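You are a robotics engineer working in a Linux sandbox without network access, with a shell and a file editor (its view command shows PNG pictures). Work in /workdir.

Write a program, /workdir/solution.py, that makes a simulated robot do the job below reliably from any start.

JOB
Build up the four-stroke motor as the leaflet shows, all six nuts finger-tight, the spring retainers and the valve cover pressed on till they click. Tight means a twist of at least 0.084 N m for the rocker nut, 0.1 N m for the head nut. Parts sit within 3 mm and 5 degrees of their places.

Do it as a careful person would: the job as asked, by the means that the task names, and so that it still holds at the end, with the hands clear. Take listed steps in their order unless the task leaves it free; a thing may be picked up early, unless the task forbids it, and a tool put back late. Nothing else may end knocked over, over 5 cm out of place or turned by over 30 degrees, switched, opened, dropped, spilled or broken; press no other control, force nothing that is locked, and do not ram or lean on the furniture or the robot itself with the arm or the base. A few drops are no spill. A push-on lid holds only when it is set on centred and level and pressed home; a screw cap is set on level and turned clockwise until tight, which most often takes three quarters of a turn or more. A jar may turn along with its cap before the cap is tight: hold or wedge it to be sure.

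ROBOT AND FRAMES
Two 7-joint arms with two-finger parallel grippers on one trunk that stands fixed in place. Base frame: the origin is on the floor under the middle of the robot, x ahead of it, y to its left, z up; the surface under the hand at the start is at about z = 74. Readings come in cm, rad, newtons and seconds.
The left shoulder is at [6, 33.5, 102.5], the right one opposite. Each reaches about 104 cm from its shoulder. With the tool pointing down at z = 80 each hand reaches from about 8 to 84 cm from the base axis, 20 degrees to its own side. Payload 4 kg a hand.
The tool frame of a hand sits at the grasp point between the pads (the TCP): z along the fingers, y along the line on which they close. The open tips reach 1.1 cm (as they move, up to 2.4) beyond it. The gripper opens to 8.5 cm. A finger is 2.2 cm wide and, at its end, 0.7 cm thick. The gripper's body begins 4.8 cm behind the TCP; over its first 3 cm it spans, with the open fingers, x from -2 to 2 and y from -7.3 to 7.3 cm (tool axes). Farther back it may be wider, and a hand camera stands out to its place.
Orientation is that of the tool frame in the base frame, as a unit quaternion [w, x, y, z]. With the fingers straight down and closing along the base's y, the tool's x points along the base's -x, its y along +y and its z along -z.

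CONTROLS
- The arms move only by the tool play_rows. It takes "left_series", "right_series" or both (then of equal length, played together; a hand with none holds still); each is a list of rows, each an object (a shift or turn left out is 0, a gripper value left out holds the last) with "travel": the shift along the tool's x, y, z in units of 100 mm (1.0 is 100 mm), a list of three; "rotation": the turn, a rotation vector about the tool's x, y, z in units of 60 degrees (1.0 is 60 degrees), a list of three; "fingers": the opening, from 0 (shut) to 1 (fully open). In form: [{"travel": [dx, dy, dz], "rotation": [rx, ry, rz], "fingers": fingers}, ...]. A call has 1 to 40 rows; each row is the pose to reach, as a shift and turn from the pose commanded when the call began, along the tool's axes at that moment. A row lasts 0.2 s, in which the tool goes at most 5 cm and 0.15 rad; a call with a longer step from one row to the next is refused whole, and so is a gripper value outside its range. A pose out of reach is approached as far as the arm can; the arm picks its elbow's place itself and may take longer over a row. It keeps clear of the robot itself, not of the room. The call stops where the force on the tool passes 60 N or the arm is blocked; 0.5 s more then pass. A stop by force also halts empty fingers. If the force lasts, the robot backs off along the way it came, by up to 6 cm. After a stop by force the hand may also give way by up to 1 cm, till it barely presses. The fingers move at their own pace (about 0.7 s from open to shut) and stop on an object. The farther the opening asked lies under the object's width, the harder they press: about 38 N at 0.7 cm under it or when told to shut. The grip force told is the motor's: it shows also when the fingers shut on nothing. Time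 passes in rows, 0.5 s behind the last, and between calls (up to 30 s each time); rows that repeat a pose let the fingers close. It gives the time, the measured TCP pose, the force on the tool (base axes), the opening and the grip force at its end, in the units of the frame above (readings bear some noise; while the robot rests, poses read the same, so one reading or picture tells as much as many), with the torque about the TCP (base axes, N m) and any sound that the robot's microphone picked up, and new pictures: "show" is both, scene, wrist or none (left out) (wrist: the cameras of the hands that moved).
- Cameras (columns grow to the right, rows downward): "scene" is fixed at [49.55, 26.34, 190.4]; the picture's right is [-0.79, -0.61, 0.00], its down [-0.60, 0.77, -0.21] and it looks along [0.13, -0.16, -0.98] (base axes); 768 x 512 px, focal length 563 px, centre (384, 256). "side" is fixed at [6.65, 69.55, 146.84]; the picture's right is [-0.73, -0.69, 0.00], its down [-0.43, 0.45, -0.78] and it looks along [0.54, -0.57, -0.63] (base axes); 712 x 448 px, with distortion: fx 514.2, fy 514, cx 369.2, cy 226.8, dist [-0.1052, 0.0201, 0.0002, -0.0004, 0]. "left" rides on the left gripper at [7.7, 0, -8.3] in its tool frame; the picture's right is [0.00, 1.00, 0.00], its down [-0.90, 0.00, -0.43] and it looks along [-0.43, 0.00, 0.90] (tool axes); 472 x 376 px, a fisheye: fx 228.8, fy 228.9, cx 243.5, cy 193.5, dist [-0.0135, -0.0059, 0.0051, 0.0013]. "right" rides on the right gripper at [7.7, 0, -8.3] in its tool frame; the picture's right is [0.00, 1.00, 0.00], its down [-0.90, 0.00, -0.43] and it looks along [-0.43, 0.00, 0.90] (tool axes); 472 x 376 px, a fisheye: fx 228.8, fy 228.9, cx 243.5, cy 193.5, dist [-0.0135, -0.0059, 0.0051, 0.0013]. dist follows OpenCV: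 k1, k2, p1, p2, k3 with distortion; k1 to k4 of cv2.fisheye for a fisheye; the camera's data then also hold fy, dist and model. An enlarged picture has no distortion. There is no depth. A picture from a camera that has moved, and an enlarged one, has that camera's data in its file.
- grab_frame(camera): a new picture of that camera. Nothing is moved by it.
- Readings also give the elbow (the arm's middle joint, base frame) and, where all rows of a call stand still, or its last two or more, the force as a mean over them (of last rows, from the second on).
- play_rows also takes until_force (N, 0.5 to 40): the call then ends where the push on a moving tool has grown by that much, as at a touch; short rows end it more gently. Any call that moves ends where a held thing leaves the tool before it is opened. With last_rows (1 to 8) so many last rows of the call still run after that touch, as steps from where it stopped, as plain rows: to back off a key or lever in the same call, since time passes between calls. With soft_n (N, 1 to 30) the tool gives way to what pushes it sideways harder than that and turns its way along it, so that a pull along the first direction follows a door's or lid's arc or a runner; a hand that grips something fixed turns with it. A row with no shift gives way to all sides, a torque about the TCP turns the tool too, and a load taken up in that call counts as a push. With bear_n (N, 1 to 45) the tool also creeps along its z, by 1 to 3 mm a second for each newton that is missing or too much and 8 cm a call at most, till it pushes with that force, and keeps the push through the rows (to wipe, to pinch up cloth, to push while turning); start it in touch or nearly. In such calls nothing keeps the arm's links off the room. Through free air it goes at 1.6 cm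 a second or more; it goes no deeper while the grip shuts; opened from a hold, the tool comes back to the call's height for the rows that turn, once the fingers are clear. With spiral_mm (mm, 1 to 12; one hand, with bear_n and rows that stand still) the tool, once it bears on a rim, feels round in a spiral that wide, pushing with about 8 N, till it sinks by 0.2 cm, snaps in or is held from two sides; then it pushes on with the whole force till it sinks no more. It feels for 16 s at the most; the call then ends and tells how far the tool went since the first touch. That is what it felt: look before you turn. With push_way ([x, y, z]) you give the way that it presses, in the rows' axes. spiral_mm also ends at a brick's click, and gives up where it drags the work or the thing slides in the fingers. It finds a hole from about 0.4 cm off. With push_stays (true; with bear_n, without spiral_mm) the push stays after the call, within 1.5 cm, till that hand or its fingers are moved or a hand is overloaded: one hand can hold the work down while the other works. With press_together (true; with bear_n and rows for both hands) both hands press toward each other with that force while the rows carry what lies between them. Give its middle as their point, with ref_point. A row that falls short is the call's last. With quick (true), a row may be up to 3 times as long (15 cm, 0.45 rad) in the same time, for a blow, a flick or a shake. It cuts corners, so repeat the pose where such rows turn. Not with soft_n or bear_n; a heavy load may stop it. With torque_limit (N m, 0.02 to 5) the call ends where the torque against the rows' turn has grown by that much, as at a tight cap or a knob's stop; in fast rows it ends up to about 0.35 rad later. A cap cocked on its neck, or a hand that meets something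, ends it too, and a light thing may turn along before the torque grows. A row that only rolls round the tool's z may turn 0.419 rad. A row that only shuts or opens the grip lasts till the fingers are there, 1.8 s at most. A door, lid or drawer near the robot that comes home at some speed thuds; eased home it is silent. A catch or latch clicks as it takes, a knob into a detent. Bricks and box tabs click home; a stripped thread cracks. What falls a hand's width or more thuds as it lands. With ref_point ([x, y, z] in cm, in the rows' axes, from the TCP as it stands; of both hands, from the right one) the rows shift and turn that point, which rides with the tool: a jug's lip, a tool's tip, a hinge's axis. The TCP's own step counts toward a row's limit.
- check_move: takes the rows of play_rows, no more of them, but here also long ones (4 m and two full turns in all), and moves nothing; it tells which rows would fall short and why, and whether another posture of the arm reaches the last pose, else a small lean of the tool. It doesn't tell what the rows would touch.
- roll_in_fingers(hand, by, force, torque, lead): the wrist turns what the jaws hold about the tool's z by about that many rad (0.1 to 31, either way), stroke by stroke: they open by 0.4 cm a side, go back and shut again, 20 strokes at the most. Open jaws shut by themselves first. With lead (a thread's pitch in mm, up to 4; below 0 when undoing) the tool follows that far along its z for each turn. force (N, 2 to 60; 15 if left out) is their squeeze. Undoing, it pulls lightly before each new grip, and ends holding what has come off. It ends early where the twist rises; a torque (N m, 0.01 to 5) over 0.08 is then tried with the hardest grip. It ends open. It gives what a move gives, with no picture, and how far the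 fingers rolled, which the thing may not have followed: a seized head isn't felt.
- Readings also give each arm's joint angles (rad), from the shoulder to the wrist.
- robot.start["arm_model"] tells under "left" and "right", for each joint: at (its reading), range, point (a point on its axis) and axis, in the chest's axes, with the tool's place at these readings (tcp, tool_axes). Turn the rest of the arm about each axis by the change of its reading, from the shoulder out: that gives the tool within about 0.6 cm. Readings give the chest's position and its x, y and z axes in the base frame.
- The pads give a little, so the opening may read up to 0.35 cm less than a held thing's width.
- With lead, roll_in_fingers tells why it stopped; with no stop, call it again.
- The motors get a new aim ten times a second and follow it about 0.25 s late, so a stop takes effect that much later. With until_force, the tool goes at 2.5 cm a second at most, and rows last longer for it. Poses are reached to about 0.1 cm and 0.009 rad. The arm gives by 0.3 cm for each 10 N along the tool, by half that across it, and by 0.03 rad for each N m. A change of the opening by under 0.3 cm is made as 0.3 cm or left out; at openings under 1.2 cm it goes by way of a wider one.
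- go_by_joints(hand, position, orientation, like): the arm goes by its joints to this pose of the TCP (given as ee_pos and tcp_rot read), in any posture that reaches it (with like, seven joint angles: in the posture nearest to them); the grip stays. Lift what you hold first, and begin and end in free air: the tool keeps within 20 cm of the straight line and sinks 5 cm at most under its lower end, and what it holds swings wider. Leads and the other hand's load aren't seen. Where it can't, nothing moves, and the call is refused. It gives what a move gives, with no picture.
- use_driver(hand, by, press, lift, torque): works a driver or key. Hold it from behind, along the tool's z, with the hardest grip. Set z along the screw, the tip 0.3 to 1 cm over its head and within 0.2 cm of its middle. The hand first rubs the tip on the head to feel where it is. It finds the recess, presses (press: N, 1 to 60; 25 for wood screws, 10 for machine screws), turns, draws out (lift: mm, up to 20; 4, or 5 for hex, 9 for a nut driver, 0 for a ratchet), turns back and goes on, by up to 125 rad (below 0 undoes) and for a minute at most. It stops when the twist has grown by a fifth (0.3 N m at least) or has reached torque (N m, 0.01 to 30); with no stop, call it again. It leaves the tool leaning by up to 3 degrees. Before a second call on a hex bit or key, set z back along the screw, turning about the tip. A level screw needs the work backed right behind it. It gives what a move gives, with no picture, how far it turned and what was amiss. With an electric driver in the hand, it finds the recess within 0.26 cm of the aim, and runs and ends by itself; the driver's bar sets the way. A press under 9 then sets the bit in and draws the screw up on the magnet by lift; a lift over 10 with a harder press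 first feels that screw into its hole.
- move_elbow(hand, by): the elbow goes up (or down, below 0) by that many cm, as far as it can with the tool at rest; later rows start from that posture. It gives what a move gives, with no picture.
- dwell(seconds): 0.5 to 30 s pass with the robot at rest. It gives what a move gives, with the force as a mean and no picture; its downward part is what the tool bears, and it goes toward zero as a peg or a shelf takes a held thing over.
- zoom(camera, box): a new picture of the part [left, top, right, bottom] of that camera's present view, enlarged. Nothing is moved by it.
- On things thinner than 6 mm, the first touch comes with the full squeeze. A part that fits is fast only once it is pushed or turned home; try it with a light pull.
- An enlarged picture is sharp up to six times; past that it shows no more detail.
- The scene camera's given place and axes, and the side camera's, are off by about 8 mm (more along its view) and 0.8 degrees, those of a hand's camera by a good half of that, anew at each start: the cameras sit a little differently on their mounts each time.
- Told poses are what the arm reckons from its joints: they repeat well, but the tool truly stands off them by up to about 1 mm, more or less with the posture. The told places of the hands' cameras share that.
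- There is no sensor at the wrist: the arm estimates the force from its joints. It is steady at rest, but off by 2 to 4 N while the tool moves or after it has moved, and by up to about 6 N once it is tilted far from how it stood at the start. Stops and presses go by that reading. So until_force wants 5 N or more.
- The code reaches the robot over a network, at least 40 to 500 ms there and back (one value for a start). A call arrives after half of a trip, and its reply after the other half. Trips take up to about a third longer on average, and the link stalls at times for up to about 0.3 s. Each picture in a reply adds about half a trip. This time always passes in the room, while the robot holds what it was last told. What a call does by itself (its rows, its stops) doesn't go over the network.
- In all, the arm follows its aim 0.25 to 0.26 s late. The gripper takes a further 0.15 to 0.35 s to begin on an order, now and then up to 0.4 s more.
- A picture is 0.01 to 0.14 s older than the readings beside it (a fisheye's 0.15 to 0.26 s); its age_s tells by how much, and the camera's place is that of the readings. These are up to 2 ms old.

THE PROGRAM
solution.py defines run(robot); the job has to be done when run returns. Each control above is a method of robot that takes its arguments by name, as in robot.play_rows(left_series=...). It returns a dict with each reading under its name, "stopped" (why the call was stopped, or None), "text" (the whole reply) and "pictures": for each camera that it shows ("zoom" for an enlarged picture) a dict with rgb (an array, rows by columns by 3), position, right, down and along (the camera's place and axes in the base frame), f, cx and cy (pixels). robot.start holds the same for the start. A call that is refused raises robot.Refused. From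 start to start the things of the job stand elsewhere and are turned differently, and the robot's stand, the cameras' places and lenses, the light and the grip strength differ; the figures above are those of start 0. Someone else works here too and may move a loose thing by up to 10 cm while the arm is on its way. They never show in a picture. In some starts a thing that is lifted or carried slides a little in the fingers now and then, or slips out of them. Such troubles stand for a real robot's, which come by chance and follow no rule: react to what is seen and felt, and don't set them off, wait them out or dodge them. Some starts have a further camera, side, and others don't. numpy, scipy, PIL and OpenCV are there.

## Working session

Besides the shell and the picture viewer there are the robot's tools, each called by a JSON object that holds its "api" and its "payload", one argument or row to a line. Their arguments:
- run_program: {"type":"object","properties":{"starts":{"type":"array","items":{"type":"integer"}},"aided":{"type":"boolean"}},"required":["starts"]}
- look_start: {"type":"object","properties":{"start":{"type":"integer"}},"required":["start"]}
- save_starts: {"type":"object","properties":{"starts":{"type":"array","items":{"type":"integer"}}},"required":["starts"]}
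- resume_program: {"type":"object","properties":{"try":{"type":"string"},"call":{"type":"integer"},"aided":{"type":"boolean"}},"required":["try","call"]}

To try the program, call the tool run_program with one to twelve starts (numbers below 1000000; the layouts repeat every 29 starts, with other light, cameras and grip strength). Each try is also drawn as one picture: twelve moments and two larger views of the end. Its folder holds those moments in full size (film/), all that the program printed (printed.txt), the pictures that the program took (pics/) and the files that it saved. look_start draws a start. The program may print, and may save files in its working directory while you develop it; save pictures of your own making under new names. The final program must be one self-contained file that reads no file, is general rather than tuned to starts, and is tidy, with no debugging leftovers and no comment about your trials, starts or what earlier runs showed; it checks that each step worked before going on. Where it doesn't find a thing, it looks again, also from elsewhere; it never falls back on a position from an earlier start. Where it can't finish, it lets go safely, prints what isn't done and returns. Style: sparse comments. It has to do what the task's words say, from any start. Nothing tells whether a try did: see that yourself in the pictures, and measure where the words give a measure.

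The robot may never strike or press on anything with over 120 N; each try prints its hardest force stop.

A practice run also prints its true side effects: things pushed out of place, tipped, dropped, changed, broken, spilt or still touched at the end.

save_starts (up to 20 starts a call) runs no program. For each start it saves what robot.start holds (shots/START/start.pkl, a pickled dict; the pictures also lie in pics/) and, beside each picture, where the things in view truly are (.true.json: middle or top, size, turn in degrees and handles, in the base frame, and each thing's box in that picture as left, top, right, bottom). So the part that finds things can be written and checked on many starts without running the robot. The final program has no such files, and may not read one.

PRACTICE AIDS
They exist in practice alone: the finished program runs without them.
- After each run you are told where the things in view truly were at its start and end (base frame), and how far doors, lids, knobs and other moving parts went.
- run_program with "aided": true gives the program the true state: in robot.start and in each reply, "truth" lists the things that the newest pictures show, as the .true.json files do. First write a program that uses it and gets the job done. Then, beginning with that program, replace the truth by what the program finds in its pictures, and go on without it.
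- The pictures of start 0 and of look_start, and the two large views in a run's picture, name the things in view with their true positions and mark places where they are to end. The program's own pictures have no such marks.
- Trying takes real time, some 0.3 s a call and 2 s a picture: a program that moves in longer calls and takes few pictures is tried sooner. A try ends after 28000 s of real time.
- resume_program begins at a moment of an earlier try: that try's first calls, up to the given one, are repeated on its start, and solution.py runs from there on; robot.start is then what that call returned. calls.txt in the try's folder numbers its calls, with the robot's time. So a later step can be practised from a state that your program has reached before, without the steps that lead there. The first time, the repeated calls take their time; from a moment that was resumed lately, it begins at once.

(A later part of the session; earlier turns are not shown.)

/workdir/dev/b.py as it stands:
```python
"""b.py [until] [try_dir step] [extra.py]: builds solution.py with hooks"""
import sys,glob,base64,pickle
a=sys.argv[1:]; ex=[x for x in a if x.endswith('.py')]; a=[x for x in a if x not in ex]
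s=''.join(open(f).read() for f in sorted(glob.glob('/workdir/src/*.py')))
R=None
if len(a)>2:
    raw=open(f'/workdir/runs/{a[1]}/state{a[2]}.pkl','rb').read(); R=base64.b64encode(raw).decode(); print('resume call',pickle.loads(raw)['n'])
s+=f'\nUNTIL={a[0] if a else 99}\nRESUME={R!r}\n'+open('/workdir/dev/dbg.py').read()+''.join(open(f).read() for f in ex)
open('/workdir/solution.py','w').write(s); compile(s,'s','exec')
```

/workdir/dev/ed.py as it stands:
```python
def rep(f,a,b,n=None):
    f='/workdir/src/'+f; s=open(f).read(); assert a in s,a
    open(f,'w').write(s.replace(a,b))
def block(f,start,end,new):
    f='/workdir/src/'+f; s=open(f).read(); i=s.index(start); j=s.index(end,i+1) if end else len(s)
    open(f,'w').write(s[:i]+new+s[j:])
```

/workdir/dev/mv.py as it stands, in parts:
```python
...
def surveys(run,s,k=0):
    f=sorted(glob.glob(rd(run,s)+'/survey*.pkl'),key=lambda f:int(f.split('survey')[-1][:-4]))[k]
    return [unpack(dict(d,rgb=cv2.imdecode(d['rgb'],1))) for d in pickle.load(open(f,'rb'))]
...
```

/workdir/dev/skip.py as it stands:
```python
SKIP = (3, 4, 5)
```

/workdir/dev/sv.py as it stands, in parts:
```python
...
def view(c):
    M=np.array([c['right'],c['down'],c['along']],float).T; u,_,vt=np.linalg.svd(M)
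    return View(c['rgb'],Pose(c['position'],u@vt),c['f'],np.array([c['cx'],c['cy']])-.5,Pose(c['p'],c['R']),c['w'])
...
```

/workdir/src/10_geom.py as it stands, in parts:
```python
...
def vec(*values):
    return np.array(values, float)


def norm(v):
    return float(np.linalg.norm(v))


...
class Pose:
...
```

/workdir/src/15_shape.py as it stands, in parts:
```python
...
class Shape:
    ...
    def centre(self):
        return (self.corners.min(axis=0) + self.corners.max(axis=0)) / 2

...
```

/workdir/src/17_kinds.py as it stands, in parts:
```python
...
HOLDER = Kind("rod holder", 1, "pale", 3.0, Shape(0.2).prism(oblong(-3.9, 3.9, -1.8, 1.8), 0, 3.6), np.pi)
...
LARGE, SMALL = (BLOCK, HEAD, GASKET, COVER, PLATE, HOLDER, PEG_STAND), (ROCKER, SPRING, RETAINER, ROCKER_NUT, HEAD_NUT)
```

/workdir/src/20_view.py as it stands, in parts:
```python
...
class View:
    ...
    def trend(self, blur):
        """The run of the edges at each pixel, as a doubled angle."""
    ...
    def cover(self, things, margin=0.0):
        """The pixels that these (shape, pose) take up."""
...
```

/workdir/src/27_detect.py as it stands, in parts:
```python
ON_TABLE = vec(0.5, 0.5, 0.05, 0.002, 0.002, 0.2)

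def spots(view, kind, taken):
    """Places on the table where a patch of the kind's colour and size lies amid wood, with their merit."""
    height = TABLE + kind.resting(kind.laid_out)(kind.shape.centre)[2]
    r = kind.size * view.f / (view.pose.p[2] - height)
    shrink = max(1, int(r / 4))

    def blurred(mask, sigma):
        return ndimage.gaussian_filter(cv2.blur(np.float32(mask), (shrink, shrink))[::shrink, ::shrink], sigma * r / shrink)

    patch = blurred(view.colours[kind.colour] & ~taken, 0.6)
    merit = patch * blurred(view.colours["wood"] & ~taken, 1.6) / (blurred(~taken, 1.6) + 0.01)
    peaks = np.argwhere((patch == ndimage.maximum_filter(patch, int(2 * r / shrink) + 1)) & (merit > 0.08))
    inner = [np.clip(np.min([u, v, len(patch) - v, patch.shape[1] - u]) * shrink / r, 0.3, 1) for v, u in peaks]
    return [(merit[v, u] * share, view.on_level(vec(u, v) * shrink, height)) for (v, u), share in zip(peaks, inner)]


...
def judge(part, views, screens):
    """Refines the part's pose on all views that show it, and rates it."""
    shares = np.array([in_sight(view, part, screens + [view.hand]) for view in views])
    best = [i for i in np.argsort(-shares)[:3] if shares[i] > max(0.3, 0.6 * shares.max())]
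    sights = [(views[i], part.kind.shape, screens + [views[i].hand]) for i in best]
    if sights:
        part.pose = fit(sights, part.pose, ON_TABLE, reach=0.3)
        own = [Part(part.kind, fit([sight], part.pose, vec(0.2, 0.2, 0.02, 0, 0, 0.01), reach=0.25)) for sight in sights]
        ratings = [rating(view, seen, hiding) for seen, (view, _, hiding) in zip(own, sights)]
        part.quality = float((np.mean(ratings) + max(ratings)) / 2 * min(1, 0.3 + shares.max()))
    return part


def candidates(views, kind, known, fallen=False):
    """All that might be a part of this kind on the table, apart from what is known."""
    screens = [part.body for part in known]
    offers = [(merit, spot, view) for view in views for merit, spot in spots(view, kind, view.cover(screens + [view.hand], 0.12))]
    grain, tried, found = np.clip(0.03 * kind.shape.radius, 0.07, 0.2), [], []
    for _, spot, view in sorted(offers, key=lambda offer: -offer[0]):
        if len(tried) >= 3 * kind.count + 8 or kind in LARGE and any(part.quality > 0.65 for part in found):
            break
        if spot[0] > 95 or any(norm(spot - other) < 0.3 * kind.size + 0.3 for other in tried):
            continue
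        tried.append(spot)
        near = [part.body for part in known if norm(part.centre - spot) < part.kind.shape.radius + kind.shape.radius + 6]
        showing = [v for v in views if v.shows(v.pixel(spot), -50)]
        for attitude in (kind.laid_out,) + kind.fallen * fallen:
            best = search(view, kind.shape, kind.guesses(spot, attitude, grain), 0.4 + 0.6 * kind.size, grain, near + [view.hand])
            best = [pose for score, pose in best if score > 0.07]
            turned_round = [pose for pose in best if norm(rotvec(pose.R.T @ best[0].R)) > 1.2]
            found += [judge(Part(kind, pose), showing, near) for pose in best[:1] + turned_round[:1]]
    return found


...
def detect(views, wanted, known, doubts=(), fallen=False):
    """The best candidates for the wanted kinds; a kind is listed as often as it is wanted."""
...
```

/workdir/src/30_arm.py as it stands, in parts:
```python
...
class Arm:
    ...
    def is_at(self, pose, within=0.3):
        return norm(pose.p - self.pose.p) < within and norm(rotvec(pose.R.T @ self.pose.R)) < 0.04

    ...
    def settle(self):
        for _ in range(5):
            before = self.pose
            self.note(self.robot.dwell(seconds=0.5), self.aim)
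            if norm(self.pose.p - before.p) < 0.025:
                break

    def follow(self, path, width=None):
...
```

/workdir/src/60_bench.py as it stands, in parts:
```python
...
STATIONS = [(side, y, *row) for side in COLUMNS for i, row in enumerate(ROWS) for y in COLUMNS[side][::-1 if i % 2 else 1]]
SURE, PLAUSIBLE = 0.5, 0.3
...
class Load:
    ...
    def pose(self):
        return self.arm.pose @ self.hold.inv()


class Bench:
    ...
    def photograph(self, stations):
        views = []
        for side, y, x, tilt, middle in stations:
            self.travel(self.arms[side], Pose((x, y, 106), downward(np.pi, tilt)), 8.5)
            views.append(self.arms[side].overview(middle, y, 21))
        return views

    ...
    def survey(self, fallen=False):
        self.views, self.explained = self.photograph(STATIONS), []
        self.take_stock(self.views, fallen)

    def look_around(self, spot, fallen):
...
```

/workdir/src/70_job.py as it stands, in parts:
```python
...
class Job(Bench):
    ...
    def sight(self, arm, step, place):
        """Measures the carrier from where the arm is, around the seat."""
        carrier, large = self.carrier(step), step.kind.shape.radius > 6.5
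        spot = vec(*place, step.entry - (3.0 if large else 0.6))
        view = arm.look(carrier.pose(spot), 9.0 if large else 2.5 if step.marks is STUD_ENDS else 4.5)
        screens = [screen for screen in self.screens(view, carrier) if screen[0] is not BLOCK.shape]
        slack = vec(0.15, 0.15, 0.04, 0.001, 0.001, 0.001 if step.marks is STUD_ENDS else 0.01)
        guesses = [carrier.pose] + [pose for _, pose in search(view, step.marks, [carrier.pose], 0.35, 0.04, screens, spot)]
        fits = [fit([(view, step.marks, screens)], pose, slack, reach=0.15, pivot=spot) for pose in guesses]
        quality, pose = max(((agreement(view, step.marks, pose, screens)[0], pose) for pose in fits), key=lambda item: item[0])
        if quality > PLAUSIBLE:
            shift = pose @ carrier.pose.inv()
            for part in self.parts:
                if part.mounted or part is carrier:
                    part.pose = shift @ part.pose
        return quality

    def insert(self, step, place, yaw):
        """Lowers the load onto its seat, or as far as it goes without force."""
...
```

View /workdir/v/a.png

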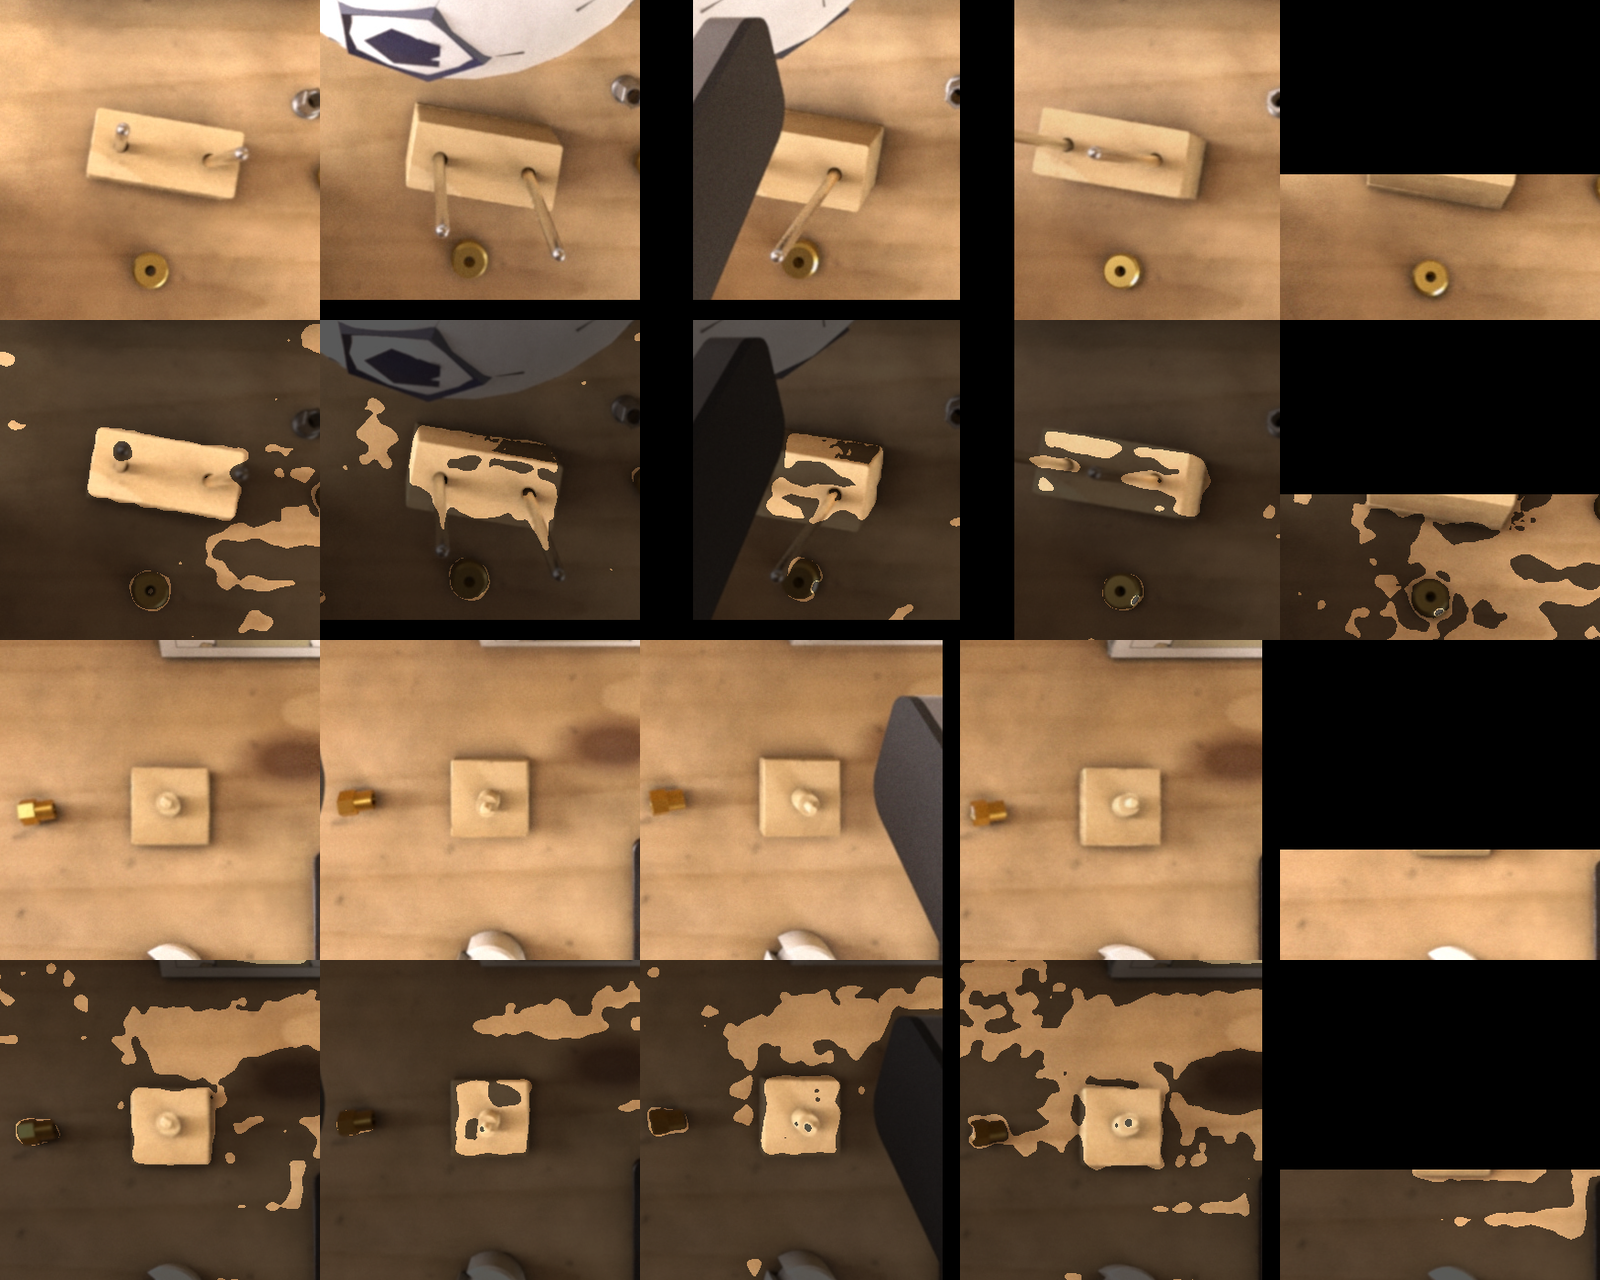

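```bash
cd /workdir && cat > /tmp/e.py <<'E'
import sys; sys.path.insert(0,'/workdir/dev')
from ed import *
rep('27_detect.py','''    peaks = np.argwhere''','''    merit *= np.minimum(1, blurred((np.linalg.norm(view.trend(1), axis=2) > 0.5) & ~taken, 1.0) * r / 3)
    peaks = np.argwhere''')
rep('27_detect.py','ON_TABLE = vec(0.5, 0.5, 0.05,','ON_TABLE = vec(0.5, 0.5, 0.01,')
rep('27_detect.py','vec(0.2, 0.2, 0.02, 0, 0, 0.01)','vec(0.2, 0.2, 0.02, 0, 0, 0.01)')
rep('70_job.py','vec(0.15, 0.15, 0.04, 0.001, 0.001, 0.001 if','vec(0.15, 0.15, 0, 0, 0, 0 if')
rep('30_arm.py','''            if norm(self.pose.p - before.p) < 0.025:
                break
''','''            if norm(self.pose.p - before.p) < 0.06:
                break
        if not self.is_at(self.aim, 0.12):
            self.aim = Pose(self.pose.p, self.aim.R)
''')
rep('60_bench.py','''        self.views, self.explained = self.photograph(STATIONS), []
''','''        self.views, self.explained = self.photograph(STATIONS), []
        self.parts = [part for part in self.parts if part.mounted or part.quality > SURE]
''')
E
python /tmp/e.py; cd dev; python -c "
from mv import *
import time
V=surveys(22,12)
print(sorted([(round(float(m),2),*s[:2].round().tolist()) for v in V for m,s in spots(v,HOLDER,v.cover([v.hand]))])[::-1][:16])
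t=time.time();F=detect(V,[k for k in LARGE+SMALL for _ in range(k.count)],[]);print(time.time()-t)
print(' '.join(f'{p.kind.name}({p.centre[0]:.1f},{p.centre[1]:.1f}){p.quality:.2f}' for p in F))
"
```

```text
[(0.77, 72.0, -40.0), (0.71, 72.0, -62.0), (0.68, 48.0, -5.0), (0.66, 55.0, -23.0), (0.64, 39.0, 62.0), (0.63, 67.0, -15.0), (0.62, 73.0, -42.0), (0.62, 56.0, 63.0), (0.6, 58.0, 21.0), (0.59, 49.0, 62.0), (0.56, 73.0, -40.0), (0.56, 52.0, 36.0), (0.55, 74.0, 3.0), (0.55, 56.0, -36.0), (0.54, 69.0, -8.0), (0.52, 67.0, -14.0)]
31.04583215713501
block(62.0,7.0)0.83 head(44.0,23.2)0.72 gasket(70.9,28.8)0.93 cover(66.9,43.5)0.69 guide plate(55.7,41.5)0.84 rod holder(67.3,-13.9)0.77 peg stand(68.9,-40.4)0.62 spring(70.3,13.3)0.90 spring(63.3,17.8)0.87 rocker(45.1,0.7)0.85 retainer(60.7,-13.5)0.83 rocker(52.7,-18.7)0.79 retainer(66.2,-24.3)0.77 head nut(52.9,-0.8)0.63 head nut(70.4,-22.8)0.59 head nut(46.7,-13.3)0.58 rocker nut(68.6,-32.7)0.52 rocker nut(52.7,-26.1)0.50 head nut(51.9,-7.5)0.50
```

```bash
cd /workdir && cat > /tmp/e.py <<'E'
import sys; sys.path.insert(0,'/workdir/dev')
from ed import *
rep('27_detect.py','''    merit *= np.minimum(1, blurred((np.linalg.norm(view.trend(1), axis=2) > 0.5) & ~taken, 1.0) * r / 3)
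''','''    merit *= np.minimum(1, blurred((np.linalg.norm(view.trend(1), axis=2) > 0.65) & ~taken, 1.0) * r / 4)
''')
rep('27_detect.py','len(tried) >= 3 * kind.count + 8 or kind in LARGE and any(part.quality > 0.65','len(tried) >= (24 if kind in LARGE else 3 * kind.count + 8) or kind in LARGE and any(part.quality > 0.6')
E
python /tmp/e.py; cd dev; python -c "
from mv import *
import time
V=surveys(22,12)
print(sorted([(round(float(m),2),*s[:2].round().tolist()) for v in V for m,s in spots(v,HOLDER,v.cover([v.hand]))])[::-1][:16])
t=time.time();F=detect(V,[k for k in LARGE+SMALL for _ in range(k.count)],[]);print(time.time()-t)
print(' '.join(f'{p.kind.name}({p.centre[0]:.1f},{p.centre[1]:.1f}){p.quality:.2f}' for p in F))
"; cd ..; echo "SKIP = (2, 3, 4, 5)" > dev/skip.py; python dev/b.py 99 dev/skip.py
```

```text
[(0.77, 72.0, -40.0), (0.63, 67.0, -15.0), (0.62, 73.0, -42.0), (0.58, 55.0, -23.0), (0.56, 73.0, -40.0), (0.52, 67.0, -14.0), (0.46, 48.0, -5.0), (0.45, 65.0, -24.0), (0.45, 52.0, 12.0), (0.42, 58.0, -45.0), (0.41, 75.0, 15.0), (0.41, 69.0, -40.0), (0.39, 72.0, -62.0), (0.39, 67.0, -16.0), (0.38, 58.0, -45.0), (0.37, 58.0, 21.0)]
21.096336126327515
block(62.0,7.0)0.83 head(44.0,23.2)0.72 gasket(70.9,28.8)0.93 cover(66.9,43.5)0.69 guide plate(55.7,41.5)0.84 rod holder(67.3,-13.9)0.77 peg stand(68.9,-40.4)0.62 spring(70.3,13.3)0.90 spring(63.3,17.8)0.87 rocker(45.1,0.7)0.85 retainer(60.7,-13.5)0.83 rocker(52.7,-18.7)0.79 retainer(66.2,-24.3)0.77 head nut(52.9,-0.8)0.63 head nut(70.4,-22.8)0.59 head nut(46.7,-13.3)0.58 rocker nut(68.6,-32.7)0.52 rocker nut(52.7,-26.1)0.50 head nut(51.9,-7.5)0.50
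```

{"api": "run_program", "payload": {
  "starts": [12,13,14,15]
}}

```text
start 12: the program ran to its end; ended at 578 s after 341 calls; force stops 0; side effects: te spring0 is still touched; te retainer0 is still touched; picture: runs/024_start12/film.png
truly, at the start (base frame, cm): head gasket middle [70.9, 28.8, 75.7], turned -91.0 degrees; cylinder head middle [44.0, 23.3, 77.7], turned -56.0 degrees; guide plate middle [55.7, 41.5, 74.8], turned 75.0 degrees; push rod middle [67.8, -11.7, 80.1], turned -100.0 degrees; blue valve spring middle [63.4, 17.8, 75.2], turned -10.0 degrees; rocker arm middle [45.1, 0.6, 74.6], turned 84.0 degrees; push rod middle [66.9, -16.5, 80.1], turned -100.0 degrees; blue valve spring middle [70.4, 13.3, 75.2], turned -51.0 degrees; rocker arm middle [52.9, -18.8, 74.6], turned 86.0 degrees; head nut middle [52.9, -0.8, 74.8], turned -163.0 degrees; head nut middle [46.9, -13.3, 74.8], turned -31.0 degrees; head nut middle [52.1, -7.6, 74.8], turned -126.0 degrees; head nut middle [70.6, -22.9, 74.8], turned 77.0 degrees; spring retainer middle [60.9, -13.6, 74.4], turned -178.0 degrees; spring retainer middle [66.4, -24.5, 74.4], turned -89.0 degrees; rocker nut middle [68.7, -32.8, 74.6], turned -82.0 degrees
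truly, at the end (base frame, cm): head gasket middle [62.0, 7.0, 83.3], turned -91.0 degrees; cylinder head middle [60.4, 7.0, 87.1], turned -90.0 degrees; guide plate middle [63.3, 6.9, 88.6], turned -91.0 degrees; push rod middle [64.6, 5.0, 84.2], turned -134.0 degrees; blue valve spring middle [59.6, 8.8, 87.6], turned -100.0 degrees; rocker arm middle [45.1, 0.6, 74.6], turned 84.0 degrees; push rod middle [64.7, 8.8, 84.2], turned -104.0 degrees; blue valve spring middle [59.5, 5.1, 87.6], turned -21.0 degrees; rocker arm middle [52.9, -18.8, 74.6], turned 86.0 degrees; head nut middle [52.9, -0.8, 74.8], turned -163.0 degrees; head nut middle [46.9, -13.3, 74.8], turned -31.0 degrees; head nut middle [52.1, -7.6, 74.8], turned -126.0 degrees; head nut middle [70.6, -22.9, 74.8], turned 77.0 degrees; spring retainer middle [59.5, 8.9, 89.2], turned 173.0 degrees; spring retainer middle [66.4, -24.5, 74.4], turned -89.0 degrees; rocker nut middle [68.7, -32.8, 74.6], turned -82.0 degrees
EXC Trouble('the right arm did not get through')

start 13: the program ran to its end; ended at 106 s after 135 calls; force stops 0; side effects: none; picture: runs/024_start13/film.png
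truly, at the start (base frame, cm): head gasket middle [70.7, 23.4, 75.7], turned -94.0 degrees; cylinder head middle [48.0, 28.9, 77.7], turned -106.0 degrees; guide plate middle [58.4, 47.1, 74.8], turned 179.0 degrees; push rod middle [73.3, -21.0, 80.1], turned -92.0 degrees; blue valve spring middle [56.8, -24.4, 75.2], turned -105.0 degrees; rocker arm middle [68.8, -10.4, 74.6], turned 14.0 degrees; push rod middle [73.1, -26.0, 80.1], turned -92.0 degrees; blue valve spring middle [50.2, 10.0, 75.2], turned 12.0 degrees; rocker arm middle [39.9, -18.9, 74.6], turned -4.0 degrees; head nut middle [51.6, -25.9, 74.8], turned -161.0 degrees; head nut middle [59.2, -7.7, 74.8], turned -8.0 degrees; head nut middle [51.5, -15.2, 74.8], turned 126.0 degrees; head nut middle [61.9, -24.5, 74.8], turned -82.0 degrees; spring retainer middle [52.5, 1.7, 74.4], turned 31.0 degrees; spring retainer middle [71.4, 5.7, 74.4], turned 164.0 degrees; rocker nut middle [73.8, 10.8, 74.6], turned 55.0 degrees
truly, at the end (base frame, cm): head gasket middle [70.7, 23.4, 75.7], turned -94.0 degrees; cylinder head middle [48.0, 28.9, 77.7], turned -106.0 degrees; guide plate middle [58.4, 47.1, 74.8], turned 179.0 degrees; push rod middle [73.3, -21.0, 80.1], turned -92.0 degrees; blue valve spring middle [56.8, -24.4, 75.2], turned -105.0 degrees; rocker arm middle [68.8, -10.4, 74.6], turned 14.0 degrees; push rod middle [73.1, -26.0, 80.1], turned -92.0 degrees; blue valve spring middle [50.2, 10.0, 75.2], turned 12.0 degrees; rocker arm middle [39.9, -18.9, 74.6], turned -4.0 degrees; head nut middle [51.6, -25.9, 74.8], turned -161.0 degrees; head nut middle [59.2, -7.7, 74.8], turned -8.0 degrees; head nut middle [51.5, -15.2, 74.8], turned 126.0 degrees; head nut middle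 [61.9, -24.5, 74.8], turned -82.0 degrees; spring retainer middle [52.5, 1.7, 74.4], turned 31.0 degrees; spring retainer middle [71.4, 5.7, 74.4], turned 164.0 degrees; rocker nut middle [73.8, 10.8, 74.6], turned 55.0 degrees
EXC Trouble('no way to take the gasket')

start 14: the program ran to its end; ended at 152 s after 134 calls; force stops 0; side effects: none; picture: runs/024_start14/film.png
truly, at the start (base frame, cm): head gasket middle [75.4, 28.6, 75.7], turned -92.0 degrees; cylinder head middle [60.6, 29.2, 77.7], turned -87.0 degrees; guide plate middle [51.3, 50.1, 74.8], turned 4.0 degrees; push rod middle [76.3, -28.4, 80.1], turned -96.0 degrees; blue valve spring middle [64.0, 18.8, 75.2], turned 50.0 degrees; rocker arm middle [55.5, -4.5, 74.6], turned -77.0 degrees; push rod middle [75.7, -33.3, 80.1], turned -96.0 degrees; blue valve spring middle [75.5, 17.9, 75.2], turned 133.0 degrees; rocker arm middle [42.3, -16.4, 74.6], turned 125.0 degrees; head nut middle [55.8, 4.5, 74.8], turned 25.0 degrees; head nut middle [55.3, -20.4, 74.8], turned 135.0 degrees; head nut middle [44.8, -30.2, 74.8], turned -73.0 degrees; head nut middle [68.8, -7.5, 74.8], turned -26.0 degrees; spring retainer middle [76.5, 2.9, 74.4], turned -53.0 degrees; spring retainer middle [85.5, -33.3, 74.4], turned 11.0 degrees; rocker nut middle [70.2, -21.2, 74.6], turned 153.0 degrees
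truly, at the end (base frame, cm): head gasket middle [75.4, 28.6, 75.7], turned -92.0 degrees; cylinder head middle [60.6, 29.2, 77.7], turned -87.0 degrees; guide plate middle [51.3, 50.1, 74.8], turned 4.0 degrees; push rod middle [76.3, -28.4, 80.1], turned -96.0 degrees; blue valve spring middle [64.0, 18.8, 75.2], turned 50.0 degrees; rocker arm middle [55.5, -4.5, 74.6], turned -77.0 degrees; push rod middle [75.7, -33.3, 80.1], turned -96.0 degrees; blue valve spring middle [75.5, 17.9, 75.2], turned 133.0 degrees; rocker arm middle [42.3, -16.4, 74.6], turned 125.0 degrees; head nut middle [55.8, 4.5, 74.8], turned 25.0 degrees; head nut middle [55.3, -20.4, 74.8], turned 135.0 degrees; head nut middle [44.8, -30.2, 74.8], turned -73.0 degrees; head nut middle [68.8, -7.5, 74.8], turned -26.0 degrees; spring retainer middle [76.5, 2.9, 74.4], turned -53.0 degrees; spring retainer middle [85.5, -33.3, 74.4], turned 11.0 degrees; rocker nut middle [70.2, -21.2, 74.6], turned 153.0 degrees
EXC Trouble('no way to take the gasket')

start 15: the program ran to its end; ended at 264 s after 214 calls; force stops 0; side effects: te rod1 is still touched; picture: runs/024_start15/film.png
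truly, at the start (base frame, cm): head gasket middle [67.3, 36.6, 75.7], turned -85.0 degrees; cylinder head middle [41.7, 22.4, 77.7], turned -92.0 degrees; guide plate middle [60.6, 53.8, 74.8], turned -19.0 degrees; push rod middle [72.4, -13.0, 80.1], turned -90.0 degrees; blue valve spring middle [56.6, 5.9, 75.2], turned 122.0 degrees; rocker arm middle [56.8, -16.1, 74.6], turned 94.0 degrees; push rod middle [72.3, -17.9, 80.1], turned -90.0 degrees; blue valve spring middle [70.1, -24.3, 75.2], turned -19.0 degrees; rocker arm middle [61.8, -8.9, 74.6], turned 29.0 degrees; head nut middle [61.8, -2.6, 74.8], turned 160.0 degrees; head nut middle [63.4, -17.1, 74.8], turned 81.0 degrees; head nut middle [38.4, 11.5, 74.8], turned -153.0 degrees; head nut middle [46.4, -2.7, 74.8], turned 113.0 degrees; spring retainer middle [64.4, -21.3, 74.4], turned 170.0 degrees; spring retainer middle [67.7, 4.7, 74.4], turned 0.0 degrees; rocker nut middle [73.6, 2.0, 74.6], turned 100.0 degrees
truly, at the end (base frame, cm): head gasket middle [62.1, 17.0, 83.3], turned -90.0 degrees; cylinder head middle [60.4, 16.9, 87.1], turned -90.0 degrees; guide plate middle [63.3, 16.9, 88.6], turned -90.0 degrees; push rod middle [72.4, -12.9, 80.1], turned -91.0 degrees; blue valve spring middle [56.6, 5.9, 75.2], turned 122.0 degrees; rocker arm middle [56.8, -16.1, 74.6], turned 94.0 degrees; push rod middle [64.3, 18.6, 94.2], turned -120.0 degrees; blue valve spring middle [70.1, -24.3, 75.2], turned -19.0 degrees; rocker arm middle [61.8, -8.9, 74.6], turned 29.0 degrees; head nut middle [61.8, -2.6, 74.8], turned 160.0 degrees; head nut middle [63.4, -17.1, 74.8], turned 81.0 degrees; head nut middle [38.4, 11.5, 74.8], turned -153.0 degrees; head nut middle [46.4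, -2.7, 74.8], turned 113.0 degrees; spring retainer middle [64.4, -21.3, 74.4], turned 170.0 degrees; spring retainer middle [67.7, 4.7, 74.4], turned 0.0 degrees; rocker nut middle [73.6, 2.0, 74.6], turned 100.0 degrees
EXC Trouble('the right arm did not get through')
```

```bash
cd /workdir; wc -l src/*.py; ls runs | tail -5; ls runs/024
```

```text
  106 src/10_geom.py
  270 src/15_shape.py
   85 src/17_kinds.py
  135 src/20_view.py
   70 src/25_fit.py
   86 src/27_detect.py
  193 src/30_arm.py
   69 src/40_terrain.py
   89 src/50_plan.py
  211 src/60_bench.py
  245 src/70_job.py
 1559 total
023_start12
024_start12
024_start13
024_start14
024_start15ls: cannot access 'runs/024': No such file or directory
```

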